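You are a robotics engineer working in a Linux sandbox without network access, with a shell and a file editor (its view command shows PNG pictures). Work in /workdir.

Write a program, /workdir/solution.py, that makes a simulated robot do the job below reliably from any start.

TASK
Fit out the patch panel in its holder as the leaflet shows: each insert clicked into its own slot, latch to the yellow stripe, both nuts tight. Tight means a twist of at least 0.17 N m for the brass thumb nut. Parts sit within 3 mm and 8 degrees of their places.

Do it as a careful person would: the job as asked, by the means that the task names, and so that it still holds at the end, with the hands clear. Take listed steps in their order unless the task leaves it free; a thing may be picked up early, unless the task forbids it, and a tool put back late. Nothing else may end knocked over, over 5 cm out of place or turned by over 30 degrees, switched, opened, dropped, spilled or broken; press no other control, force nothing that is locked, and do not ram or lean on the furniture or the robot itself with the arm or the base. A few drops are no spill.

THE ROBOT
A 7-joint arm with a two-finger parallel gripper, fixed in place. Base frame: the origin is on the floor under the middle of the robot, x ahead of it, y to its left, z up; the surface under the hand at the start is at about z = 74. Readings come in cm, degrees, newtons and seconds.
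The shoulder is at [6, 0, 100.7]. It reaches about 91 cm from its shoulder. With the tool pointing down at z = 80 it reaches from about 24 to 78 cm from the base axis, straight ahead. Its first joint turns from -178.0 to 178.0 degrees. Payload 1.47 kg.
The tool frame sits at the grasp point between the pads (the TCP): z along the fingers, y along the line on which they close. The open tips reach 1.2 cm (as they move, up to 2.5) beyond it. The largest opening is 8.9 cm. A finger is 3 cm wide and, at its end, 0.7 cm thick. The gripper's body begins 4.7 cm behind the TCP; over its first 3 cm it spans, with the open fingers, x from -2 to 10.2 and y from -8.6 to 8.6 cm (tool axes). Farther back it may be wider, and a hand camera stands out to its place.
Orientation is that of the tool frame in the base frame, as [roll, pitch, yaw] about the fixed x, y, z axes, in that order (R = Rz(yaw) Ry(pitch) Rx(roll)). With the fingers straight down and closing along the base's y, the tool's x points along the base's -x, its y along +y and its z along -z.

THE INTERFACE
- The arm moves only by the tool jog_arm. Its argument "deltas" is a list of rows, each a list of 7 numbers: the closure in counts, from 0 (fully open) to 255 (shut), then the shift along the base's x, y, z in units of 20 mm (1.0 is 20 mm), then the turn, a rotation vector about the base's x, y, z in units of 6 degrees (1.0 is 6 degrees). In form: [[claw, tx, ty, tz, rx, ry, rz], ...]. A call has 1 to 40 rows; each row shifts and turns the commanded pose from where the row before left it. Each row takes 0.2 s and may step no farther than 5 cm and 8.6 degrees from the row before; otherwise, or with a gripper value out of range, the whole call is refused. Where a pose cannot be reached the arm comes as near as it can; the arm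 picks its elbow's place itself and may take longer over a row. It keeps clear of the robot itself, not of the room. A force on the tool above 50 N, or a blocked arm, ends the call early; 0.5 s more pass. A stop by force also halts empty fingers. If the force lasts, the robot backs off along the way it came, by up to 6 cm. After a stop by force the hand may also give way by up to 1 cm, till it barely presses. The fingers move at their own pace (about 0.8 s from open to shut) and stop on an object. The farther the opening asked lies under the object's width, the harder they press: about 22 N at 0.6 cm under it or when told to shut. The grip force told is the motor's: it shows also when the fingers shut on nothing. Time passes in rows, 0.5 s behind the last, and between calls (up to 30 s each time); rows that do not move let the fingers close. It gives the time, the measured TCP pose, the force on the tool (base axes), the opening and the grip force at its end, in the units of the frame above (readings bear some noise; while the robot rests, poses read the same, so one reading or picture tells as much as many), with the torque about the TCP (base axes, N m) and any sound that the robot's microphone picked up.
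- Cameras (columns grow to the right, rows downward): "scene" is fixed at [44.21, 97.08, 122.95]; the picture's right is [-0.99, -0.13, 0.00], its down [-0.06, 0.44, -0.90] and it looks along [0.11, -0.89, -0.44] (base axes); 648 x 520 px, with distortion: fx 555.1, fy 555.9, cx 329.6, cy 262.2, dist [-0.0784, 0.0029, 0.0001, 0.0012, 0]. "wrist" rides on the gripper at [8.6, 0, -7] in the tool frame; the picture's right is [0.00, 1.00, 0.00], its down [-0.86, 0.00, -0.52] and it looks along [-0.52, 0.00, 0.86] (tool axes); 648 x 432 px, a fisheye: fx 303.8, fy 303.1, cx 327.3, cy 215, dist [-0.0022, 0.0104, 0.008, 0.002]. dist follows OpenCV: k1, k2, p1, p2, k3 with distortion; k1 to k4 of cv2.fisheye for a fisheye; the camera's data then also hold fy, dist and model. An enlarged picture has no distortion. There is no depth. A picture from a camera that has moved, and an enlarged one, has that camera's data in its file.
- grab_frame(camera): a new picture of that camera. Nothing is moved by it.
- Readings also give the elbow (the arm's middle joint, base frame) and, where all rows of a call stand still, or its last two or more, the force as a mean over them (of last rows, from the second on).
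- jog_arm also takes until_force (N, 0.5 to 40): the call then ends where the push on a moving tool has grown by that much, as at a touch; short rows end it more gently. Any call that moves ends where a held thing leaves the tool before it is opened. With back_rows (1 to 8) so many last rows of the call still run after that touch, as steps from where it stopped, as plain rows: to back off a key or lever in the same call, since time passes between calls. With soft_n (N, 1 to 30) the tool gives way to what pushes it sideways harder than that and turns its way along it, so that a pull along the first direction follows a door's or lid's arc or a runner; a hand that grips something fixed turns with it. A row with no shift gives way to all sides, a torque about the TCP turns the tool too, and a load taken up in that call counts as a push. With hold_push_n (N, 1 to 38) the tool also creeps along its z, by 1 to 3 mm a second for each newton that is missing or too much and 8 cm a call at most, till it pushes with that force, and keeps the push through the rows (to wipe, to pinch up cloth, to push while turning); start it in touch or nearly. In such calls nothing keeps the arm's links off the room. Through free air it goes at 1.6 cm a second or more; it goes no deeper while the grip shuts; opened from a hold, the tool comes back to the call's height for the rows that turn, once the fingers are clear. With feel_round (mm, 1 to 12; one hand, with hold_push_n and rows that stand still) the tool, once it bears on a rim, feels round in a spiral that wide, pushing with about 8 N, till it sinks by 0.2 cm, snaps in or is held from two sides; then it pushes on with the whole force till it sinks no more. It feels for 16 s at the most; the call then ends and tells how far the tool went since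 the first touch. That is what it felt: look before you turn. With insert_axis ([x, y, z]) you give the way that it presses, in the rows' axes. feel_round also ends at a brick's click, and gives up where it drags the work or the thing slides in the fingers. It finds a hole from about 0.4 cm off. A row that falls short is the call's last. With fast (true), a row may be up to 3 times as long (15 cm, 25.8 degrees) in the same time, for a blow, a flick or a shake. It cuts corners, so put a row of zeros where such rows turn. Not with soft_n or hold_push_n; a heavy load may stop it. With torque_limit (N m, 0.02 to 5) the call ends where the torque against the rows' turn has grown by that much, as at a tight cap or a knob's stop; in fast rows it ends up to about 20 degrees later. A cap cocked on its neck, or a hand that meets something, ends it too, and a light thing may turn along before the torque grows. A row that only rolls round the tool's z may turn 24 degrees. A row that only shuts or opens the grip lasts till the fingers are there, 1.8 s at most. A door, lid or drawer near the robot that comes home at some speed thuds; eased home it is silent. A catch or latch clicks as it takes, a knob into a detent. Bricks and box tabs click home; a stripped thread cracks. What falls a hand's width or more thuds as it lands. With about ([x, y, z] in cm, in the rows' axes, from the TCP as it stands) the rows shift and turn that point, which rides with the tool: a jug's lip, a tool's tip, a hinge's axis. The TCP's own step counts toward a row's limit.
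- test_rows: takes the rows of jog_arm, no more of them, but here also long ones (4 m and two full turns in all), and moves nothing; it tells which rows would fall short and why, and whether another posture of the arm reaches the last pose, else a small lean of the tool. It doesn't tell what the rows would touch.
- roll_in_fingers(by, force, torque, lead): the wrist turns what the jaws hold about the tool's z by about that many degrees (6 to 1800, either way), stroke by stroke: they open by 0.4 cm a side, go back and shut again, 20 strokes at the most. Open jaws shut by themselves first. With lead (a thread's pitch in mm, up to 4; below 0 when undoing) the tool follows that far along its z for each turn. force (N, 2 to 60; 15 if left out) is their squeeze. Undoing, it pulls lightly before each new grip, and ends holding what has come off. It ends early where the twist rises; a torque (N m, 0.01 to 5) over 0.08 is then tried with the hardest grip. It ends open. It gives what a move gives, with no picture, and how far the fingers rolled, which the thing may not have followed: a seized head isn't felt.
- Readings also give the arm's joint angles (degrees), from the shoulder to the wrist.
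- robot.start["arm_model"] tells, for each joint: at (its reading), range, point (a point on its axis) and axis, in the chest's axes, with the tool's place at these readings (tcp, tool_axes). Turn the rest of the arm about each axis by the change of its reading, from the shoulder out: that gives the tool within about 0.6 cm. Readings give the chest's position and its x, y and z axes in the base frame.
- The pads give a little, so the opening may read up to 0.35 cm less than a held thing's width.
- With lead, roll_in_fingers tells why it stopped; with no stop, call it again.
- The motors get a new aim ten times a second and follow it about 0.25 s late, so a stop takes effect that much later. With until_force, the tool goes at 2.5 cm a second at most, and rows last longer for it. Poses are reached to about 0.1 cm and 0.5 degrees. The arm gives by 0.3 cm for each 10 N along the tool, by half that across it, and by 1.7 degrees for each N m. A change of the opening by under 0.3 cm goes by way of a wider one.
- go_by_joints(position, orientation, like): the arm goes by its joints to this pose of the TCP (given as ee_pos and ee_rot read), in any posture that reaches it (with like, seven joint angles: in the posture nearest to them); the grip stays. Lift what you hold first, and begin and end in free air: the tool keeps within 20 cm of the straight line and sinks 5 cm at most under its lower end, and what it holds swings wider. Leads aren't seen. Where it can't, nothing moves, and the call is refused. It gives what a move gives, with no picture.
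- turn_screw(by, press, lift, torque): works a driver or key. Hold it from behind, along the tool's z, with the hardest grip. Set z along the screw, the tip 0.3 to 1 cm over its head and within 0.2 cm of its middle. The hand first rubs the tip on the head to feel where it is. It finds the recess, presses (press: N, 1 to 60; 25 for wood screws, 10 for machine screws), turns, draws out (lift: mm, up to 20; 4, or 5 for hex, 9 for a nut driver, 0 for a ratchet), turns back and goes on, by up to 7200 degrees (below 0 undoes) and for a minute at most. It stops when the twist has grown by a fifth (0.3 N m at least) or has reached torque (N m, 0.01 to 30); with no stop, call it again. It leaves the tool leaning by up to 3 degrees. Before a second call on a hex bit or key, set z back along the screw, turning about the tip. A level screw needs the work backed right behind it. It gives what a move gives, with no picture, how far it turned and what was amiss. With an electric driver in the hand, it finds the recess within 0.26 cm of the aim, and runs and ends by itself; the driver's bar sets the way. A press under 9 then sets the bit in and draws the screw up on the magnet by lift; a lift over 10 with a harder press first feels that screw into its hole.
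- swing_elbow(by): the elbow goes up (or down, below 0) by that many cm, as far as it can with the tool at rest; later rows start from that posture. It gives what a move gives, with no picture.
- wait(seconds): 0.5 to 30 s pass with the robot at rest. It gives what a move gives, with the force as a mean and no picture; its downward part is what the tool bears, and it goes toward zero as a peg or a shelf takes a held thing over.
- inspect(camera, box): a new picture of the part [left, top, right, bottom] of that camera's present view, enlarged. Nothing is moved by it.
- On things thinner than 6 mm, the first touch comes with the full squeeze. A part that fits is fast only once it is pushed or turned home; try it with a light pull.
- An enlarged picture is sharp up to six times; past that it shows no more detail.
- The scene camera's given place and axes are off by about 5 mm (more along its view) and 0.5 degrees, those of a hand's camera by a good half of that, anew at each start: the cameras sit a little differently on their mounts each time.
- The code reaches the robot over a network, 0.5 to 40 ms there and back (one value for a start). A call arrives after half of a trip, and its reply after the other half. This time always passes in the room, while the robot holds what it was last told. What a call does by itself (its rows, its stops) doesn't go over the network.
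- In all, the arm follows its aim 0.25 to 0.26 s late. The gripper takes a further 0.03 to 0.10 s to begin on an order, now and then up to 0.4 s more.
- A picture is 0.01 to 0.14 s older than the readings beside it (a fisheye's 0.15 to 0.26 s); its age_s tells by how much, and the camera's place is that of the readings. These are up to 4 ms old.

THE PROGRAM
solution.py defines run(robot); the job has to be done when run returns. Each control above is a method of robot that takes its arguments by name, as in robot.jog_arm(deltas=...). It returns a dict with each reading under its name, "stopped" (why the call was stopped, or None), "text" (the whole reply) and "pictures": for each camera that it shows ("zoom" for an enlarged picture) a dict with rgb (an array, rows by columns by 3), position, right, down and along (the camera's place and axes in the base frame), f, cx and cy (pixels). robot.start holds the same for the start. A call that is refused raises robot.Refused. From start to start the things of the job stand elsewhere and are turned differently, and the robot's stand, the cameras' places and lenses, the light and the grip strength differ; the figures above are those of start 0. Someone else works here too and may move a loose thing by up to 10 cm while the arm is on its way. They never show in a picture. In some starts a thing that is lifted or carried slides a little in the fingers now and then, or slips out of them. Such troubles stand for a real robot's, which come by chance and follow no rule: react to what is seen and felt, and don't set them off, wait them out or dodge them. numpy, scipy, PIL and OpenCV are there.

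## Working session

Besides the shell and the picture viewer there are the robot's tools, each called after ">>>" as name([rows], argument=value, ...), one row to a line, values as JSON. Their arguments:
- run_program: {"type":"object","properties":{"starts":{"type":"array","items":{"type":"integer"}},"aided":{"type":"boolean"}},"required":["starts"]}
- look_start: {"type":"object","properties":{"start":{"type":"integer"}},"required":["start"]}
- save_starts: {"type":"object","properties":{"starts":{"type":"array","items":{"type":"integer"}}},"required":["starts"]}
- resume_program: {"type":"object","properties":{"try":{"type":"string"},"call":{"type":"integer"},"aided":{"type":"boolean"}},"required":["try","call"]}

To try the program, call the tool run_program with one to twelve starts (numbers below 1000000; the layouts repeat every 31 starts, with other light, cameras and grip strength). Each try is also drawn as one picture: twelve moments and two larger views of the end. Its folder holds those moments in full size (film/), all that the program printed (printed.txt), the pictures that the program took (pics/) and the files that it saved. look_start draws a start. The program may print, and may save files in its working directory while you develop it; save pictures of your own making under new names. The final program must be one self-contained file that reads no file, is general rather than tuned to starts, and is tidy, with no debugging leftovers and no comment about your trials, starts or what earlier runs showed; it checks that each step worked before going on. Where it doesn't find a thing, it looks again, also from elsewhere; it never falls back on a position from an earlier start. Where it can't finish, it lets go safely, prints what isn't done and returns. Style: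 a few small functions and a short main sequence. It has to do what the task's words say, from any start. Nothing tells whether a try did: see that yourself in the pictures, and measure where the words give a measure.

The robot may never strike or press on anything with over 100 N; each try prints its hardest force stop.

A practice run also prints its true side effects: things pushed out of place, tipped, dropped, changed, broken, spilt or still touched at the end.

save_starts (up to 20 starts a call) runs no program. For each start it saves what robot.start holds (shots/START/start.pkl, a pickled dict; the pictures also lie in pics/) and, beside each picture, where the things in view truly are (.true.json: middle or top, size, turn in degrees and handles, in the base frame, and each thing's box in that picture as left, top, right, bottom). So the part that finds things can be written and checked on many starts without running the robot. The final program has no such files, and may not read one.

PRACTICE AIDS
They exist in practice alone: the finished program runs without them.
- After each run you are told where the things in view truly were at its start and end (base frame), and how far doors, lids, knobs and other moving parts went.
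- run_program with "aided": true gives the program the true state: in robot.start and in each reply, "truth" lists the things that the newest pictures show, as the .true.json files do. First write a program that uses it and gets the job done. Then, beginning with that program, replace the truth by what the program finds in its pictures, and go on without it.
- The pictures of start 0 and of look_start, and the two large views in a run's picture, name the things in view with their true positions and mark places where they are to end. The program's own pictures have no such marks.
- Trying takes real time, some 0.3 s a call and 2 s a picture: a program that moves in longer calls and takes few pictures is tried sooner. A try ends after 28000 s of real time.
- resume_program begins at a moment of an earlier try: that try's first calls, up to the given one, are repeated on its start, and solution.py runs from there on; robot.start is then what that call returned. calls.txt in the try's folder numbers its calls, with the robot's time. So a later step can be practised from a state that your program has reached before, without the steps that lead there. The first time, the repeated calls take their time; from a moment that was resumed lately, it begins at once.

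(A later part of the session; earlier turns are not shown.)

```bash
cd /workdir && cat src/d_panel.py src/e_arm.py src/f_cell.py
```

```text
# ---------------------------------------------------------------- the panel

def spot_panel(view, around, radius):
    """The pose that best fits a dark plate with a yellow stripe, and how well it fits."""
    step = 0.25
    grid = np.arange(-radius, radius, step)
    flat, shown = view.flatten(pose(around), grid, grid)
    flat = flat / np.median(flat[shown], axis=0) * shown[..., None] + ~shown[..., None]
    yellow = np.float32(np.clip(yellowness(flat), 0, 0.4))
    images = [cv2.morphologyEx(yellow, cv2.MORPH_TOPHAT, np.ones((7, 7))),
              np.float32(np.clip(flat[..., 2], 0.3, 1.0))]
    x, y = np.meshgrid(*[np.arange(-60, 61) * step] * 2)
    best = (-1.0, None)
    for yaw in np.arange(-180, 180, 3.0):
        u, v, _ = np.moveaxis(place(pose(yaw=-yaw), np.stack([x, y, 0 * x], axis=-1)), -1, 0)
        near = (abs(u) < 14) & (abs(v) < 4.5)
        stripe = (abs(u) < STRIPE_END) & (abs(v - 1.7) < 0.3)
        plate = (abs(u) < 12.7) & (abs(v) < 2.2)
        score = 1.0
        for image, mark in zip(images, (stripe, ~plate)):
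            mark = np.float32((mark - mark[near].mean()) * near)
            score = score * np.maximum(cv2.filter2D(image, -1, mark / mark[mark > 0].sum()), 0)
        row, column = np.unravel_index(score.argmax(), score.shape)
        if score.max() > best[0]:
            best = (score.max(), pose(np.add(around, (grid[column], grid[row], 0)), yaw))
    return best[1], best[0]


def blob_middle(values, xs, ys):
    """Centroid and area of the bright blob nearest to a patch's middle, if it stands free."""
    low, high = np.percentile(values, 25), np.percentile(values, 99.5)
    labels, count = ndimage.label(values > (low + high) / 2)
    if high < 1.5 * low + 10 or not count:
        return None
    x, y = np.meshgrid(xs, ys)
    distance = np.hypot(x - xs.mean(), y - ys.mean())
    blob = labels == labels.flat[np.where(labels, distance, 99).argmin()]
    if blob[[0, -1]].any() or blob[:, [0, -1]].any():
        return None
    return x[blob].mean(), y[blob].mean(), blob.sum() * (xs[1] - xs[0]) * (ys[1] - ys[0])


def digit_marks(view, panel, reach):
    marks = []
    offsets = np.arange(-0.5 - reach, 0.5 + reach, 0.015)
    for slot, (dx, y, area) in zip(SLOT_X, DIGITS):
        flat, shown = view.flatten(panel, slot + dx + offsets, y + offsets)
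        found = blob_middle(flat.min(axis=-1) * shown, slot + dx + offsets, y + offsets)
        if found and shown.mean() > 0.95 and 0.7 < found[2] / area < 1.5:
            marks += [((slot + dx, y), found[:2], axis) for axis in (0, 1)]
    return marks


def stripe_marks(view, panel, reach):
    marks = []
    middle, width = (STRIPE_NEAR + STRIPE_FAR) / 2, STRIPE_FAR - STRIPE_NEAR
    ys = middle + np.arange(-0.35 - reach, 0.35 + reach, 0.01)
    for x in np.arange(-9.0, 9.1, 1.5):
        flat, shown = view.flatten(panel, x + np.linspace(-0.3, 0.3, 9), ys)
        profile = yellowness(flat).mean(axis=1)
        yellow = ys[profile > (profile.min() + profile.max()) / 2]
        if shown.all() and np.ptp(profile) > 20 and abs(np.ptp(yellow) - width) < 0.07:
            marks.append(((x, middle), (x, yellow.mean()), 1))
    return marks


def panel_marks(view, panel, reach):
    """The print as seen: (point on the panel, pixel, the panel's axis that it tells)."""
    marks = digit_marks(view, panel, reach) + stripe_marks(view, panel, reach)
    return [((*point, 0), view.project(place(panel, (*seen, 0))), axis)
            for point, seen, axis in marks]


def mark_errors(view, panel, marks):
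    if not marks:
        return np.zeros(0)
    points, pixels, axes = map(np.array, zip(*marks))
    errors = place(inverse(panel), view.ground(pixels, panel[2, 3])) - points
    return errors[np.arange(len(axes)), axes]


def calibrate(views, panel):
    """The camera's mount error and the panel's pose that make all views agree."""
    def apply(x):
        for view in views:
            view.camera = view.stated @ nudge(x)
        return panel @ pose(x[6:9], x[9])

    def errors(x):
        moved = apply(x)
        found = [mark_errors(view, moved, m) / 0.015 for view, m in zip(views, marks)]
        return np.concatenate(found + [x[:6] / 0.5, x[8:9] / 0.5])

    x = np.zeros(10)
    for reach in (0.7, 0.3, 0.1):
        moved = apply(x)
        marks = [panel_marks(view, moved, reach) for view in views]
        x = least_squares(errors, x, loss="soft_l1").x
    good = sum(len(m) >= 12 for m in marks)
    if good < 4 or np.median(abs(errors(x))) > 1.5:
        raise Trouble("the views of the panel do not agree")
    return nudge(x), apply(x)


def follow_panel(view, panel):
    """The panel's pose in this view; it has a little play in its holder."""
    def errors(x):
        return np.r_[mark_errors(view, panel @ pose((*x[:2], 0), x[2]), marks) / 0.015, x / 0.1]

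    marks = panel_marks(view, panel, 0.15)
    x = least_squares(errors, np.zeros(3), loss="soft_l1").x
    return panel @ pose((*x[:2], 0), x[2])


# ---------------------------------------------------------------- the arm

def hand_down(at, yaw):
    return pose(at, yaw, roll=180)


def lean_and_yaw(T):
    """Splits the tool's orientation into a lean (rotation vector) and a yaw."""
    axis = np.cross([0, 0, -1], T[:3, 2])
    lean = unit(axis) * np.degrees(np.arctan2(np.linalg.norm(axis), -T[2, 2]))
    return lean, heading((nudge([0, 0, 0, *-lean]) @ T)[:3, 0])


def wrist_of(T):
    """For this tool pose: the arm's stretch, and about where the last joint stands."""
    wrist = place(T, (0, 0, -TOOL_LENGTH))
    inward = place(inverse(T), SHOULDER) * (1, 1, 0)
    stretch = np.linalg.norm(wrist + T[:3, :3] @ unit(inward) * WRIST_OFFSET - SHOULDER)
    return stretch, wrapped(180 - heading(inward))


def in_reach(T):
    """Whether the arm gets there; a bent arm that points the tool outward has its wrist low."""
    stretch, twist = wrist_of(T)
    outward = T[:2, 2] @ unit(T[:2, 3] - SHOULDER[:2])
    return max(22, 75 * outward) < stretch < ARM_LENGTH and abs(twist) < 160


def leaning(towards, lean):
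    """The turn that leans a downward tool's tip towards that heading."""
    return pose(yaw=towards) @ pose(pitch=-lean) @ pose(yaw=-towards)


def within_reach(T, pivot=(0, 0, TIP)):
    """T, leant outward about a point of the tool by as little as the arm's length needs."""
    point = place(T, pivot)
    for lean in np.arange(0, 30, 0.25):
        leant = pose(point) @ leaning(heading(point - SHOULDER), lean) @ pose(-point) @ T
        if wrist_of(leant)[0] < ARM_LENGTH + 0.3:
            break
    return leant


def claw_for(opening):
    return float(np.interp(opening, (0, 0.75, 5.4, 8.85), (SHUT, 230, 100, 0)))


class Arm:
    """Moves the tool to absolute poses and keeps the latest readings."""

    def __init__(self, robot):
        self.robot = robot
        self.claw = 0
        self.heard = ""
        self.mount = np.eye(4)
        self.read(robot.start)
        self.aim = self.tool
        self.lens = View(robot.start["pictures"]["wrist"])
        self.to_camera = inverse(self.tool) @ self.lens.stated

    def read(self, reply):
        self.reply = reply
        roll, pitch, yaw = reply["ee_rot"]
        self.tool = pose(reply["ee_pos"], yaw, pitch, roll)
        self.width = reply["width"]
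        self.force = np.array(reply.get("mean force", reply["ft_force"]))
        self.twist = reply["joint angles"][6]
        self.heard += str(reply.get("heard", ""))

    @property
    def holding(self):
        return self.claw == SHUT and self.width > 0.5

    def follow(self, path, rest=0, **options):
        """Sends the tool through these poses; tells why it stopped short, if it did."""
        rows = []
        for T in list(path) + [path[-1] if len(path) else self.aim] * rest:
            turn = turn_of(T @ inverse(self.aim))
            rows.append([self.claw, *(T[:3, 3] - self.aim[:3, 3]) / 2, *turn / 6])
            self.aim = T
        for first in range(0, len(rows), 40):
            self.read(self.robot.jog_arm(deltas=np.array(rows[first:first + 40]).tolist(),
                                         **options))
            if self.reply["stopped"]:
                self.aim = self.tool
            if self.claw == SHUT and not self.holding:
                raise Trouble("the fingers are empty")
            if self.reply["stopped"]:
                return self.reply["stopped"]
        return None

    def line(self, start, goal, twist, step):
        """Poses along a straight line that turn the last joint within its range."""
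        (lean0, yaw0), (lean1, yaw1) = lean_and_yaw(start), lean_and_yaw(goal)
        swing = wrapped(heading(goal[:3, 3] - SHOULDER) - heading(start[:3, 3] - SHOULDER))
        about = twist - wrist_of(goal)[1] + swing
        turn = about + wrapped(yaw1 - yaw0 - about)
        shift = goal[:3, 3] - start[:3, 3]
        angle = np.linalg.norm(lean1 - lean0) + abs(turn)
        count = int(max(np.linalg.norm(shift) / step, angle / 8.3)) + 1
        return [pose(start[:3, 3] + s * shift) @ nudge([0, 0, 0, *(lean0 + s * (lean1 - lean0))])
                @ hand_down((0, 0, 0), yaw0 + s * turn) for s in np.arange(1, count + 1) / count]

    def path(self, goals, step=4.0):
        poses, start, twist = [], self.aim, self.twist
        for goal in goals:
            if not np.allclose(start, goal, atol=1e-4):
                poses += self.line(start, goal, twist, step)
                start, twist = goal, wrist_of(goal)[1]
        return poses

    def move(self, *goals, rest=0):
        """Goes through the goals in free air."""
        for waypoints in (goals, goals[-1:]):
            stopped = self.follow(self.path(waypoints), rest)
            miss = inverse(self.aim) @ self.tool
            if not stopped and np.linalg.norm(np.r_[miss[:3, 3], turn_of(miss) / 5]) < 0.9:
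                return
            self.aim = self.tool
            if stopped:
                break
        raise Trouble(f"the arm did not arrive ({stopped or 'out of reach'})")

    def shift(self, goal, force, step=1.0):
        """Goes slowly to a pose nearby; tells whether a touch of that force stopped it."""
        return self.follow(self.line(self.aim, goal, self.twist, step), rest=1, until_force=force)

    def settle(self, goal, force=6):
        """Goes exactly to a pose nearby; tells whether it got there without a touch."""
        for _ in range(4):
            if self.shift(goal, force):
                return False
            miss = inverse(goal) @ self.tool
            off = place(miss, (0, 0, TIP + 1)) - (0, 0, TIP + 1)
            if np.hypot(*off[:2]) < 0.06 and abs(off[2]) < 0.1:
                break
            self.aim = goal @ nudge(0.7 * np.r_[miss[:3, 3], turn_of(miss)])
        return True

    def grip(self, opening):
        self.claw = claw_for(opening)
        self.follow([], rest=1)

    def face(self, bearing, by_joints_only=False):
        """Goes to a high post that looks out on that bearing, with the elbow up."""
        at = SHOULDER + place(pose(yaw=bearing), (46, 0, 4))
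        goal = pose(at) @ leaning(bearing, 15) @ hand_down((0, 0, 0), bearing + 210)
        if not by_joints_only:
            self.move(within_reach(raised(self.aim, max(at[2] - 10 - self.aim[2, 3], 0))), goal)
        angles = Rotation.from_matrix(goal[:3, :3]).as_euler("xyz", degrees=True)
        like = [bearing, 0, 0, 105, 0, 75, wrist_of(goal)[1]]
        self.read(self.robot.go_by_joints(position=at.tolist(), orientation=angles.tolist(),
                                          like=like))
        self.aim = goal
        self.follow([], rest=4)

    def overview(self):
        return View(self.robot.grab_frame(camera="wrist")["pictures"]["wrist"], self.mount)

    def zoom(self, point, span):
        """An enlarged picture that spans so many cm around the point."""
        camera = self.tool @ self.to_camera @ self.mount
        half = self.lens.data["f"] * np.arctan(span / 2 / np.linalg.norm(point - camera[:3, 3]))
        size = np.array(self.lens.rgb.shape[1::-1])
        half = int(np.clip(half, 54, size.min() / 2))
        corner = np.clip(self.lens.project(point, camera) - half, 0, size - 2 * half).astype(int)
        reply = self.robot.inspect(camera="wrist", box=[*corner.tolist(),
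                                                        *(corner + 2 * half).tolist()])
        view = View(reply["pictures"]["zoom"], self.mount)
        view.tool, view.opening, view.subject = self.tool, round(self.width, 1), (point, span)
        return view


# ---------------------------------------------------------------- what is on the table

GRID = np.arange(-60, 60, 0.5)
NEAR_TILES = ((-21, 0), (-21, -20), (0, -20), (0, 0), (21, 0), (21, -20))
FAR_TILES = ((42, -10), (27, 12), (-27, 12))


def covered(view, parts):
    """The pixels that the fingers and these parts cover."""
    fingers = [place(view.tool, corners(block)) for block in finger_boxes(view.opening)]
    things = fingers + [part.hull for part in parts]
    return np.any([silhouette(view, points, 3) for points in things], axis=0)


class Cell:
    """The panel, the parts and the free room, as last seen."""

    def __init__(self, arm, panel):
        self.arm, self.panel = arm, panel
        self.loose, self.fitted = [], []
        self.held = self.stray = None
        self.first_views, self.first_parts, self.table_tint = [], [], None
        u, v = np.meshgrid(GRID, GRID)
        self.bare = np.zeros(u.shape, bool)
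        self.in_front = (v < 7) | (v < 11.5) & (abs(u) < 28)
        self.map_room()

    @property
    def table(self):
        return self.panel[2, 3] - PANEL_HEIGHT

    def map_room(self):
        """For each place, how deep it lies in room that was not seen to be empty."""
        free = cv2.morphologyEx(np.uint8(self.bare | self.in_front), cv2.MORPH_CLOSE, np.ones((5, 5)))
        free = cv2.morphologyEx(free, cv2.MORPH_OPEN, np.ones((5, 5)))
        inside, outside = (cv2.distanceTransform(side, cv2.DIST_L2, 5) for side in (1 - free, free))
        self.depths = (inside - outside) / 2

    def crowding(self, T, opening):
        """How far the hand may reach into the leaflet, which leans back, or other things."""
        u, v, z = place(inverse(self.panel) @ T, hand_shape(opening).dots[::3]).T
        height = z + PANEL_HEIGHT
        depths = sample(self.depths, (np.c_[u, v - 0.45 * height] - GRID[0]) * 2)
        return np.max(depths[height < 28] + 1.0, initial=0)

    def obstacles(self, but=None):
        parts = [part for part in self.loose + self.fitted if part is not but]
        return np.concatenate([place(self.panel, PANEL.dots)]
                              + [place(part.pose, part.shape.dots) for part in parts])

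    def viewpoint(self, point, distance, turn=30.0, lean=0.0, slant=25.0):
        """The free tool pose nearest to the wished one from which the camera sees the point.

        turn is counted from the camera lying on the robot's side; slant from the tool's axis.
        """
        outward, opening = heading(point - SHOULDER), round(self.arm.width, 1)
        changes = product((0, 20, -20, 45, -45, 90, -90), (0, 5, 10, 20, 30, 40, -15, -30),
                          (0, 7, 14, -10, -20), (0, 3, 8))
        for change in sorted(changes, key=lambda change: np.abs(change) @ (0.3, 1, 0.7, 2)):
            yaw, tilt, angle, length = np.add((outward + 180 + turn, lean, slant, distance), change)
            T = leaning(outward, tilt) @ hand_down((0, 0, 0), yaw)
            T[:3, 3] = point - place(T, CAMERA + place(pose(pitch=-min(angle, 38)), (0, 0, length)))
            lowest = place(T, hand_shape(opening).hull)[:, 2].min() - self.panel[2, 3]
            if in_reach(T) and lowest > STUD_HEIGHT + 1.2 and not self.crowding(T, opening):
                return T
        raise Trouble("no place to look from")

    def route(self, goal, height):
        """Waypoints up to that height over the table, across in front of the leaflet, and down."""
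        hull = hand_shape(round(self.arm.width, 1)).hull
        hull = np.r_[hull, self.held.hull] if self.held else hull
        ends = []
        for T in (self.arm.aim, goal):
            T = raised(T, max(self.table + height - place(T, hull)[:, 2].min(), 0))
            behind = max(place(inverse(self.panel), T[:3, 3])[1] - 1, 0)
            ends.append([within_reach(T), within_reach(pose(-behind * self.panel[:3, 1]) @ T)])
        return ends[0] + ends[1][::-1] + [goal]

    def travel(self, goal):
        """Goes to a pose in free air, no higher than the things on the way need."""
        route = self.route(goal, 5.6)
        tall = self.obstacles()
        tall = tall[tall[:, 2] > self.table + 4.7]
        hand, held = hand_shape(round(self.arm.width, 1)), self.held
        for T in self.arm.path(route[:-1], step=1.5):
            if gap(hand, T, tall) < 1.0 or held and gap(held.shape, T @ held.pose, tall) < 1.0:
                route = self.route(goal, PANEL_HEIGHT + STUD_HEIGHT + 1.6)
                break
        self.arm.move(*route, rest=4)

    def picture(self, point, span, distance=38, **wishes):
        self.travel(self.viewpoint(point, distance, **wishes))
        return self.arm.zoom(point, span)

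    def hidden(self, view):
        """The pixels that the fingers, the panel and the parts on it cover."""
        panel = [silhouette(view, place(self.panel, corners(block)), 3) for block in PANEL.boxes]
        return np.any(panel, axis=0) | covered(view, self.fitted)

    def update(self, view):
        """Takes over what a picture shows of the loose parts and the bare table."""
        finder, hidden = Finder(view, self.table, self.table_tint), self.hidden(view)
        expected = [part for part in self.loose if finder.could_see(part, hidden)]
        found = finder.parts(hidden, expected)
        self.loose = found + [old for old in self.loose if old not in expected
                              and all(np.linalg.norm(old.middle - new.middle) > 1.3 for new in found)]
        bare = finder.bare & ~hidden
        for part in found:
            bare |= silhouette(view, part.hull, 0.2 * finder.scale)
        pixels = view.project(place(self.panel, np.stack(
            np.broadcast_arrays(*np.meshgrid(GRID, GRID), -PANEL_HEIGHT), axis=-1)))
        self.bare |= view.shows(pixels) & (sample(np.float32(bare), pixels) > 0.5)
        self.map_room()
        return found

    def tile(self, u, v, turn=-30):
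        return self.picture(place(self.panel, (u, v, -PANEL_HEIGHT)), 33, turn=turn, slant=20)

    def survey(self):
        """Finds the parts; the pictures are kept, to tell later where something has changed."""
        views = [self.tile(u, v) for u, v in NEAR_TILES]
        self.table_tint = np.median([tint(view.rgb[::8, ::8]) for view in views], axis=(0, 1, 2))
        for view in views:
            self.update(view)
        for u, v in FAR_TILES:
            with suppress(Trouble):
                views.append(self.tile(u, v))
        self.first_views, self.first_parts = views, list(self.loose)

    def find(self, name):
        """The standing parts of that name; if none is known, the table is searched again."""
        here = place(inverse(self.panel), self.arm.tool[:3, 3])[:2]
        tiles = sorted(NEAR_TILES + FAR_TILES, key=lambda tile: np.linalg.norm(tile - here))
        for look in [(*here, -30), (*here, 90)] + [(*tile, 40) for tile in tiles]:
            if not any(part.name == name for part in self.loose):
                with suppress(Trouble):
                    self.update(self.tile(*look))
        return [part for part in self.loose if part.name == name]


def spot_from_above(arm):
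    """Looks round from high posts until the panel's digits are seen."""
    def spot(view):
        ahead = SHOULDER + 55 * unit((arm.tool[:3, 3] - SHOULDER) * (1, 1, 0))
        return spot_panel(view, (*ahead[:2], TABLE_ABOUT + PANEL_HEIGHT), 55)[0][:3, 3]

    start = heading(arm.tool[:3, 3] - SHOULDER)
    guess = spot(arm.lens)
    for turn in (0, 35, -35, 70, -70, 105, -105, None):
        arm.face(heading(guess - SHOULDER), by_joints_only=True)
        for _ in range(2):
            view = arm.zoom(guess, 42)
            panel, _ = spot_panel(view, guess, 22)
            guess = panel[:3, 3]
            if len(digit_marks(view, panel, 0.7)) >= 10:
                return panel
        if turn is not None:
            arm.face(start + turn, by_joints_only=True)
            guess = spot(arm.overview())
    raise Trouble("the panel is not to be seen")


def locate_panel(arm):
    """Finds the panel and calibrates the hand camera on views of it from all sides."""
    cell, views = Cell(arm, spot_from_above(arm)), []
    for u, span, distance, turn, lean, slant in (
            (0, 30, 34, 30, 0, 25), (-5, 14, 19, 40, 0, 30), (-5, 14, 22, 100, 25, 25),
            (0, 24, 24, 180, 25, 30), (5, 14, 22, -100, 25, 25), (5, 14, 19, -80, 0, 30),
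            (0, 24, 30, -30, 0, 20)):
        point = place(cell.panel, (u, 0, 0))
        views.append(cell.picture(point, span, distance, turn=turn, lean=lean, slant=slant))
    arm.mount, cell.panel = calibrate(views, cell.panel)
    return cell
```

```bash
cd /workdir && cat src/g_pick.py src/h_fit.py src/i_lost.py src/z_main.py
```

```text
# ---------------------------------------------------------------- picking up and setting down

# For fitting a part: the fingertips' height on it, and the span of its y between the pads.
GRIPS = {"jack": (1.4, -1.05, 1.22), "blank": (1.35, -0.6, 0.6), "spacer": (2.0, -0.7, 0.7),
         "nut": (0.22, -1.2, 1.2), "bar": (0.22, -0.7, 0.7)}
# From this tilt a part that is let go still settles upright.
SETTLES = {"jack": 15, "blank": 24, "spacer": 12, "nut": 22, "bar": 25}
LEANS = np.arange(-36, 61, 6)
SPARE = 0.9
DETOUR = 8


@dataclass
class Grasp:
    """A tool pose, the width that it closes on, what speaks against it and the part's top."""
    pose: np.ndarray
    width: float
    cost: float = 0.0
    top: float = 0.0
    fits: bool = False

    @property
    def opening(self):
        return round(self.width + SPARE, 1)


def leant_hand(at, yaw, lean):
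    """The tool's pose with its fingertips at that point, leant away from its camera."""
    return pose(at, yaw, -lean) @ hand_down((0, 0, TIP), 0)


def fitting_grasps(part):
    """The upright grasps with which a part can go straight to its seat."""
    height, low, high = GRIPS[part.kind]
    if part.kind == "bar":
        ways = [(8.8, 180), (13.8, 0)]
    else:
        ways = [(0, yaw) for yaw in range(0, 360, 15 if part.kind in ROUND else 180)]
    return [Grasp(part.pose @ leant_hand((x, (low + high) / 2, height), yaw, 0), high - low,
                  top=part.hull[:, 2].max(), fits=True) for x, yaw in ways]


def resting_lean(held):
    """The hand's lean that stands the held part up, or else lays it flat, and how far it fails."""
    down = np.array([np.sin(np.radians(-LEANS)), 0 * LEANS, np.cos(np.radians(LEANS))])
    tips = TIP * down[2] + 1.5 * abs(down[0])
    hand = np.maximum(tips + 0.15, (HAND.hull @ down).max(axis=0) + 1.4)
    tilts = np.degrees(np.arccos(np.clip(-held.pose[:3, 2] @ down, -1, 1)))
    faults = np.where(tilts < SETTLES[held.kind], tilts, 100 + abs(tilts - 90))
    faults[(held.hull @ down).max(axis=0) < hand] = 999
    return LEANS[faults.argmin()], faults.min()


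def moving_grasps(part):
    """Grasps that serve to take a part elsewhere and stand it up, however it lies."""
    grasps, middle, top = [], part.middle, part.hull[:, 2].max()
    level = 2 if part.kind in ROUND else abs(part.pose[2, :2]).argmin()
    for yaw, lean in product(heading(part.pose[:3, level]) + np.arange(0, 360, 15), LEANS):
        T = leant_hand(middle, yaw, lean)
        askew = np.degrees(np.arccos(min(part.facing(T[:3, 1]) @ T[:3, 1], 1)))
        x, y, z = place(inverse(T), place(part.pose, part.shape.edges[:, 0])).T
        for shift, depth in product((-1, -0.5, 0, 0.5, 1), np.arange(-1.2, 1.3, 0.3)):
            between = (abs(x - shift) < 1.5) & (z < TIP + depth)
            firm = (abs(x - shift) < 1.2) & (z < TIP + depth - 0.5)
            if firm.any() and np.ptp(y[between]) < min(np.ptp(y[firm]) + 0.7, 4):
                low, high = y[between].min(), y[between].max()
                tool = T.copy()
                tool[:3, 3] = place(T, (shift, (low + high) / 2, depth))
                fault = resting_lean(part.moved(inverse(tool)))[1]
                cost = abs(lean) / 25 + askew / 4 + fault / 8 + abs(shift) + 2 * max(0.3 - depth, 0)
                grasps.append(Grasp(tool, high - low, DETOUR + cost, top))
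    return grasps


def hover_for(cell, grasp):
    lowest = place(grasp.pose, hand_shape(grasp.opening).hull)[:, 2].min()
    return raised(grasp.pose, max(cell.table + 4.3, grasp.top + 0.7) - lowest)


def grasp_cost(cell, grasp, obstacles):
    """Small where the hand has room all round, infinite where it cannot go."""
    T, hand = grasp.pose, hand_shape(grasp.opening)
    if (place(T, hand.hull)[:, 2].min() < cell.table + 0.14
            or place(T, HAND.hull)[:, 2].min() < cell.table + 1.39
            or not (in_reach(T) and in_reach(hover_for(cell, grasp)))):
        return np.inf
    room = gap(hand, T, obstacles[np.linalg.norm(obstacles - place(T, (0, 0, -7)), axis=1) < 18])
    if room < 0.2:
        return np.inf
    twist = wrist_of(T)[1]
    return (grasp.cost + 20 * cell.crowding(T, grasp.opening) + 4 * max(1.2 - room, 0)
            + max(abs(twist) - 130, 0) / 15 + abs(twist - wrist_of(cell.arm.tool)[1]) / 150)


def best_grasp(cell, grasps, obstacles):
    """The best of these grasps, with its whole cost."""
    best = Grasp(np.eye(4), 0, np.inf)
    for grasp in sorted(grasps, key=lambda grasp: grasp.cost):
        cost = grasp_cost(cell, grasp, obstacles) if grasp.cost < best.cost else np.inf
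        if cost < best.cost:
            best = replace(grasp, cost=cost)
    return best


def plan(cell, part, rather=None):
    """The best grasp of a standing part; one like the grasp `rather` is preferred."""
    def best_of(grasps):
        for grasp in grasps if rather else ():
            grasp.cost += 2 * (np.linalg.norm(turn_of(inverse(rather.pose) @ grasp.pose)) > 20)
        return best_grasp(cell, grasps, cell.obstacles(but=part))

    best = best_of(fitting_grasps(part))
    return best if best.cost < DETOUR else best_of(fitting_grasps(part) + moving_grasps(part))


def look_closely(cell, part, grasp):
    """Hovers over a part and sees it anew; gives None if it no longer stands there."""
    cell.arm.grip(grasp.opening)
    cell.travel(hover_for(cell, grasp))
    if part.kind == "bar":
        view = cell.arm.zoom(place(cell.arm.tool, (5, 0, 6)), 24)
    else:
        view = cell.arm.zoom(part.middle, 10)
    seen = [new for new in cell.update(view) if new.name == part.name]
    cell.loose = [other for other in cell.loose if other is not part]
    return min(seen, key=lambda new: np.linalg.norm(new.middle - part.middle), default=None)


def close_on(cell, part, grasp):
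    """Goes down round a part, shuts the fingers and checks what they hold."""
    arm = cell.arm
    if not (arm.settle(raised(hover_for(cell, grasp), -0.4)) and arm.settle(grasp.pose, force=5)):
        raise Trouble(f"the fingers touched something beside the {part.name}")
    arm.grip(0)
    least, most = (grasp.width - 0.4, grasp.width + 0.15) if grasp.fits else (0.8, grasp.width + 0.4)
    if not least < arm.width < most:
        arm.grip(grasp.opening)
        raise Trouble(f"the fingers did not close on the {part.name}")
    held = part.moved(inverse(grasp.pose))
    if not grasp.fits:
        squaring = np.degrees(np.cross(held.facing(np.array([0, 1, 0])), (0, 1, 0)))
        held = held.moved(nudge([*held.middle * (1, 0, 1), *squaring]) @ pose(-held.middle))
    elif part.kind in ROUND:
        held.pose[:3, :3] = hand_down((0, 0, 0), 0)[:3, :3]
    cell.held = held.moved(pose(place(inverse(arm.tool), grasp.pose[:3, 3]) * (1, 0, 1)))
    cell.loose = [other for other in cell.loose if other is not part]


def let_go(cell, spare=SPARE):
    """Opens the fingers; gives the part where it was left."""
    arm = cell.arm
    part, cell.held = cell.held.moved(arm.tool), None
    arm.grip(arm.width + spare)
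    return part


def place_to_rest(cell):
    """The tool pose that rests the held part on a free spot, from which it can be taken again."""
    arm, held, obstacles = cell.arm, cell.held, cell.obstacles()
    lean, options = resting_lean(held)[0], []
    for u, v, yaw in product(range(-27, 28, 3), range(-27, -5, 3), range(0, 360, 45)):
        spot = place(cell.panel, (u, v, -PANEL_HEIGHT))
        T = leant_hand((0, 0, 0), heading(cell.panel[:3, 0]) + yaw, lean)
        part = held.moved(T)
        T = pose(spot - (*part.middle[:2], part.hull[:, 2].min())) @ T
        part = held.moved(T)
        room = gap(part.shape, part.pose, obstacles)
        if room > 2.2 and 35 < apart(part.pose, pose(SHOULDER)) < 67:
            cost = apart(T, arm.tool) / 10 + max(4 - room, 0)
            if part.tilt > SETTLES[part.kind]:
                again = leant_hand(spot + (0, 0, 1), heading(part.pose[:3, 2]), -30)
                cost += min(grasp_cost(cell, Grasp(again, 2.4), obstacles), 30)
            else:
                cost += min(grasp_cost(cell, grasp, obstacles) for grasp in fitting_grasps(
                    replace(part, pose=upright(part.pose)))[:2]) / 2
            options.append(Grasp(T, arm.width, cost, part.hull[:, 2].max()))
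    return best_grasp(cell, options, obstacles)


def set_down(cell):
    """Rests the held part on the table in front of the panel; gives it where it was left."""
    arm, held = cell.arm, cell.held
    rest = place_to_rest(cell)
    if rest.cost == np.inf:
        raise Trouble(f"there is no room to set down the {held.name}")
    cell.travel(within_reach(raised(rest.pose, 4.3)))
    if not arm.settle(raised(rest.pose, 0.9), force=4) and arm.tool[2, 3] > rest.pose[2, 3] + 1.6:
        raise Trouble(f"something is in the way of the {held.name}")
    arm.shift(raised(rest.pose, -0.7), 2.5, step=0.1)
    part = let_go(cell)
    arm.move(within_reach(raised(arm.tool, 4)))
    return part


def fetch(cell, name):
    """Takes up a standing part of that name; one that is hard to get at is first moved."""
    arm, looked_round, doubts, missed = cell.arm, False, 0, []
    part = None
    for _ in range(14):
        if not part:
            parts = cell.find(name) if len(missed) < 2 else []
            if not parts:
                colour, _, kind = name.rpartition(" ")
                cell.stray = missed[0] if missed else Part(kind, cell.panel, colour)
                raise Trouble(f"no {name} is seen standing on the table")
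            part, grasp = min(((part, plan(cell, part)) for part in parts),
                              key=lambda pair: pair[1].cost - 10 * pair[0].match)
        if grasp.cost > 14 and not looked_round:
            cell.update(cell.tile(*place(inverse(cell.panel), part.middle)[:2] + (0, 4)))
            part, looked_round = None, True
            continue
        if grasp.cost == np.inf:
            raise Trouble(f"the {name} cannot be reached")
        before, part = part, look_closely(cell, part, grasp)
        if not part:
            missed.append(before)
            continue
        grasp = plan(cell, part, rather=grasp)
        change = inverse(hover_for(cell, grasp)) @ arm.tool
        if np.linalg.norm(change[:3, 3]) > 1.5 or np.linalg.norm(turn_of(change)) > 25:
            continue
        if grasp.fits and part.kind in INSERT and not part.sure and doubts < 3:
            doubts += 1
            continue
        close_on(cell, part, grasp)
        if grasp.fits:
            return
        part = set_down(cell)
        cell.loose.append(replace(part, pose=upright(part.pose, cell.table)))
        part = None
    raise Trouble(f"the {name} could not be taken up")


# ---------------------------------------------------------------- fitting the parts

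# How far above its seat a part is held for the last look, and where it first meets the panel.
LOOK_HEIGHT = {"jack": 3.9, "blank": 3.9, "spacer": 6.6, "bar": 3.0, "nut": 2.0}
ENTRY_HEIGHT = {"jack": 0.9, "blank": 0.9, "spacer": 5.8, "bar": 2.2, "nut": 1.2}
STROKE = 250


def seats_for(kind, x, z):
    """The poses on the panel at which a part sits right."""
    if kind == "bar":
        return [pose((x, 0, z)), pose((-x, 0, z), 180)]
    return [pose((x, 0, z), yaw) for yaw in ((0, 180) if kind in ROUND else (0,))]


def tool_for(cell, seat, height=0.0):
    """The tool pose that puts the held part so high over its seat."""
    held = cell.held
    return within_reach(raised(cell.panel @ seat, height) @ inverse(held.pose), held.pose[:3, 3])


def bring_over(cell, seat):
    """Holds the part right over its seat, going by a new picture of the panel."""
    arm, kind = cell.arm, cell.held.kind
    cell.travel(tool_for(cell, seat, LOOK_HEIGHT[kind]))
    middle = place(cell.panel, (0.7 * place(inverse(cell.panel), arm.tool[:3, 3])[0], 0, 0))
    cell.panel = follow_panel(arm.zoom(middle, 20), cell.panel)
    entry = ENTRY_HEIGHT[kind] + 0.5
    return all(arm.settle(tool_for(cell, seat, height), force=4)
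               for height in ((LOOK_HEIGHT[kind] + entry) / 2, entry))


def lacking(cell, seat):
    """How far the held part is still above its seat."""
    return place(inverse(cell.panel @ seat) @ cell.arm.tool, cell.held.pose[:3, 3])[2]


def press(cell, seat, height, force, step=0.2):
    """Lowers the held part to that height over its seat, or until it pushes with that force."""
    return cell.arm.shift(raised(cell.arm.aim, min(height - lacking(cell, seat), 0)), force, step)


def feel_for(cell):
    """Feels round for the slot or the stud that the part has missed."""
    cell.arm.follow([], rest=3, hold_push_n=8, feel_round=3, insert_axis=[0, 0, -1])
    cell.arm.aim = cell.arm.tool


def click_in(cell, seat):
    arm = cell.arm
    press(cell, seat, -0.7, 12)
    if "snap" not in arm.heard and lacking(cell, seat) < 1.3:
        feel_for(cell)
        if "snap" not in arm.heard and lacking(cell, seat) < 0.5:
            press(cell, seat, -0.9, 12)
    return "snap" in arm.heard


def slip_on(cell, seat):
    """Lowers a spacer, the bar or a nut over the studs as far as it goes."""
    kind = cell.held.kind
    entry = ENTRY_HEIGHT[kind]
    if press(cell, seat, entry - 0.6, 4) and lacking(cell, seat) > entry - 0.2:
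        feel_for(cell)
    if lacking(cell, seat) > entry - 0.15:
        return False
    if kind == "spacer":
        press(cell, seat, 1.0, 6, step=0.5)
    press(cell, seat, -0.6, 4)
    return kind == "nut" or lacking(cell, seat) < 0.6


def spin(arm, degrees, step=23.0, sink=0.0, **options):
    """Turns the tool clockwise about its own axis; tells whether it was stopped."""
    count = int(abs(degrees) / step) + 1
    path = [arm.aim @ pose((0, 0, sink * s), degrees * s) for s in np.arange(1, count + 1) / count]
    return arm.follow(path, rest=1, **options)


def regrip(cell, seat):
    """Lets go of the nut on its stud, turns back and grips it anew."""
    arm = cell.arm
    arm.grip(3.3)
    spin(arm, -STROKE / 2 - arm.twist)
    at = place(cell.panel @ seat, (0, 0, TIP + 0.4))
    arm.settle(within_reach(hand_down(at, lean_and_yaw(arm.aim)[1])))
    arm.grip(0)
    if abs(arm.width - 2.35) > 0.3:
        arm.grip(3.3)
        raise Trouble("the nut is not on its stud")


def tighten(cell, seat):
    """Screws a nut down in quick strokes; a slow one then has to meet the full twist."""
    arm, twists = cell.arm, [0.24, 0.23, 0.22, 0.21, 0.2, 0.2]
    for _ in range(22):
        stroke = max(STROKE / 2 - arm.twist, 20)
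        snug = spin(arm, stroke, sink=stroke / 2200, torque_limit=0.12)
        regrip(cell, seat)
        if snug and spin(arm, 70, step=3, sink=0.03, torque_limit=twists.pop(0)):
            return True
        if not twists:
            break
        if snug:
            regrip(cell, seat)
    return False


def fit_part(cell, name, x, z):
    """Fits a part from the table, or the one that is already held in the mouth of its seat."""
    arm, entered = cell.arm, cell.held
    if not entered:
        fetch(cell, name)
    kind = cell.held.kind
    seat = min(seats_for(kind, x, z), key=lambda seat: abs(
        wrist_of(tool_for(cell, seat))[1] - (-180 if kind == "nut" else arm.twist)))
    seat_it = click_in if kind in INSERT else slip_on
    if not (entered and seat_it(cell, seat)
            or any(bring_over(cell, seat) and seat_it(cell, seat) for _ in range(3))):
        raise Trouble(f"the {name} did not go onto its seat")
    tight = kind != "nut" or tighten(cell, seat)
    part = let_go(cell, 0.6)
    cell.fitted.append(replace(part, pose=cell.panel @ seat))
    arm.move(within_reach(raised(arm.tool, LOOK_HEIGHT[kind] - 1)))
    return tight


# ---------------------------------------------------------------- parts that have fallen

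HEIGHTS = np.array([1.2, 3.2, 5.4, 7.8])


def attitudes(kind):
    """Orientations that cover all the ways in which that kind of part can lie."""
    if kind == "bar":
        return [pose(yaw=yaw, pitch=pitch, roll=roll) for yaw, pitch, roll
                in product(range(0, 360, 8), (-20, -10, 0, 10, 20), (-45, 0, 45, 90))]
    count, spins = (400, [0]) if kind in ROUND else (170, range(0, 180, 15))
    tilts = np.degrees(np.arccos(np.linspace(-1, 1, count)))
    return [pose(yaw=137.5 * k, pitch=tilt) @ pose(yaw=spin)
            for k, tilt in enumerate(tilts) for spin in spins]


def tumbled(T, x):
    """T shifted and turned in its own axes (x[3:] in tens of degrees)."""
    return T @ nudge(x * (1, 1, 1, 10, 10, 10))


def borne(cell, spot):
    """The offsets round a spot at which a part's middle would rest on something."""
    offsets = 0.22 * np.array(list(product(range(-6, 7), range(-6, 7), range(-5, 6))))
    things = [(PANEL, cell.panel)] + [(part.shape, part.pose) for part in cell.loose + cell.fitted]
    clear = np.min([distances(*thing, spot + offsets) for thing in things], axis=0)
    return offsets[abs(np.minimum(clear, spot[2] + offsets[:, 2] - cell.table) - 1.15) < 0.75]


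def fit_freely(cell, pictures, kind, spots, guesses):
    """The part, of any tilt, that fits all pictures best near one of the spots or guesses."""
    middle = np.array([0, 0, 0.5]) if kind == "bar" else Part(kind, np.eye(4)).middle
    found, fits = [], []
    for spot in spots:
        offsets = borne(cell, spot)
        for turn in attitudes(kind):
            T = pose(spot) @ turn @ pose(-middle)
            scores = sum(edges.scores(kind, T, offsets) for edges in pictures)
            found.append((scores.max(), pose(offsets[scores.argmax()]) @ T))
    for T in guesses + [T for _, T in sorted(found, key=lambda fit: -fit[0])[:40]]:
        T = refined(pictures, kind, T, tumbled, 6, (0.25, 0.2, 0.15, 0.1, 0.07))
        weights, matches = np.transpose([edges.rate(kind, T) for edges in pictures])
        fits.append(Part(kind, T, match=np.median(matches), weight=weights.sum()))
    return max(fits, key=lambda part: part.weight * (part.match > 0.37))


def examine(cell, spots, seats):
    """Looks at the lowest of some spots from all sides; gives the stray part if it is at one."""
    kind, views = cell.stray.kind, []
    spots = [spot for spot in spots if len(borne(cell, spot)) > 150] or spots[:1]
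    point = np.mean(spots, axis=0)
    for turn, slant in ((25, 25), (105, 12), (180, 25), (-70, 18)):
        with suppress(Trouble):
            span, distance = (28, 28) if kind == "bar" else (13, 21)
            views.append(cell.picture(point, span, distance, turn=turn, slant=slant))
    if len(views) < 2:
        return None
    under = [part for part in cell.loose + cell.fitted if part.kind != "bar"]
    pictures = [Edges(view, point, covered(view, under)) for view in views]
    guesses = [raised(cell.panel @ seat, height) for seat in seats for height in (0.1, 0.6)]
    part = fit_freely(cell, pictures, kind, spots, guesses)
    part.colour = colour_name(np.concatenate([
        tint(edges.view.rgb[silhouette(edges.view, part.hull) & (edges.open > 0)])
        for edges in pictures]) - cell.table_tint)
    if kind in ("spacer", "bar") and part.tilt > 90:
        part.pose = part.pose @ pose((0, 0, part.shape.hull[:, 2].max()), roll=180)
    right = part.match > 0.37 and part.name == cell.stray.name and part.colour in COLOURS[kind]
    return part if right else None


def changes(cell, before):
    """Takes a first picture again; gives the pixels round which it shows new edges."""
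    arm, point = cell.arm, before.subject[0]
    cell.travel(before.tool)
    arm.grip(before.opening)
    view = arm.zoom(*before.subject)
    new = Edges(view, point, covered(view, cell.loose + cell.fitted))
    old = Edges(before, point, covered(before, cell.first_parts))
    pixels = np.dstack(np.meshgrid(*map(np.arange, view.rgb.shape[1::-1])))
    then = before.project(view.ground(pixels, cell.table + 1))
    olds = [cv2.dilate(sample(layer, then), np.ones((3, 3))) for layer in old.maps + 0.4 * old.open]
    fresh = (new.maps + 0.4 * new.open - 1.5 * np.array(olds)).clip(0) * before.shows(then)
    fresh = np.sort([cv2.GaussianBlur(layer, (0, 0), 0.6 * new.scale) for layer in fresh], axis=0)
    fresh, found = fresh[:9].mean(axis=0), []
    while fresh.max() > 0.06 and len(found) < 3:
        pixel = pixels.reshape(-1, 2)[fresh.argmax()]
        for _ in range(1 if cell.stray.kind == "bar" else 4):
            near = np.linalg.norm(pixels - pixel, axis=-1) < 2.6 * new.scale
            pixel = np.average(pixels[near], axis=0, weights=(fresh[near] - 0.03).clip(1e-6))
        fresh[near] = 0
        found.append([view.ground(pixel, cell.table + height) for height in HEIGHTS])
    return found


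def track_down(cell, seats):
    """Finds the stray part: under where it was last, or else where the table has changed."""
    last = cell.stray.pose[:3, 3] if cell.stray.kind == "bar" else cell.stray.middle
    part = examine(cell, [np.r_[last[:2], cell.table + height] for height in HEIGHTS], seats)
    for before in sorted(cell.first_views, key=lambda view: np.linalg.norm(view.subject[0] - last)):
        for spots in [] if part else changes(cell, before):
            part = part or examine(cell, spots, seats)
    if not part:
        raise Trouble(f"the {cell.stray.name} is nowhere to be seen")
    return part


def grip_in_seat(cell, part, seats):
    """Grips a part that has fallen into the mouth of its seat; tells whether it is there."""
    for seat in seats:
        x, y, z = place(inverse(cell.panel @ seat), part.middle) - Part(part.kind, np.eye(4)).middle
        along = abs((cell.panel @ seat)[:3, 0] @ part.pose[:3, 0]) > 0.96 or part.kind in ROUND
        if along and np.hypot(x, y) < 0.55 and z < ENTRY_HEIGHT[part.kind] - 0.3 and part.tilt < 25:
            part = replace(part, pose=raised(cell.panel @ seat, max(z, 0)))
            grasps = [replace(grasp, pose=within_reach(grasp.pose), width=grasp.width + 0.8)
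                      for grasp in fitting_grasps(part)]
            take(cell, part, grasps)
            return True
    return False


def take(cell, part, grasps):
    grasp = best_grasp(cell, grasps, cell.obstacles())
    if grasp.cost == np.inf:
        raise Trouble(f"the {part.name} cannot be reached")
    cell.arm.grip(grasp.opening)
    cell.travel(raised(hover_for(cell, grasp), 2))
    close_on(cell, part, grasp)


def retrieve(cell, seats):
    """Stands the stray part up on the table, unless it has fallen right into its seat."""
    for _ in range(6):
        part = cell.stray = track_down(cell, seats)
        standing = part.tilt < 8 and part.hull[:, 2].min() < cell.table + 0.3
        if standing:
            cell.loose.append(replace(part, pose=upright(part.pose, cell.table)))
        if standing or grip_in_seat(cell, part, seats):
            cell.stray = None
            return
        take(cell, part, moving_grasps(part))
        cell.stray = set_down(cell)
        cell.arm.face(heading(cell.stray.middle - SHOULDER))
    raise Trouble(f"the {cell.stray.name} could not be stood up")


# ---------------------------------------------------------------- the job

def free_hand(cell):
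    """Sets down what the hand holds, notes a part that has left it, and draws back."""
    arm = cell.arm
    if cell.held:
        cell.stray = set_down(cell) if arm.holding else let_go(cell)
    elif arm.claw == SHUT:
        arm.grip(arm.width + SPARE)
    arm.move(within_reach(raised(arm.aim, max(cell.table + 13 - arm.aim[2, 3], 0))))


def persist(cell, name, x, z):
    """Fits one part; after a mishap it sets things right and tries again."""
    cell.arm.heard = ""
    for attempt in range(6):
        try:
            if attempt:
                free_hand(cell)
            if cell.stray:
                retrieve(cell, seats_for(name.split()[-1], x, z))
            return fit_part(cell, name, x, z)
        except Trouble as trouble:
            print(f"{name}: {trouble}")
    free_hand(cell)
    return False


def run(robot):
    arm, steps = Arm(robot), list(STEPS)
    try:
        cell = locate_panel(arm)
        cell.survey()
        while steps and persist(cell, *steps[0]):
            steps.pop(0)
        cell.travel(cell.viewpoint(cell.panel[:3, 3], 34))
    except Trouble as trouble:
        print(f"Stopped: {trouble}.")
    if steps:
        print(f"Not done: {', '.join(name for name, _, _ in steps)}.")
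```

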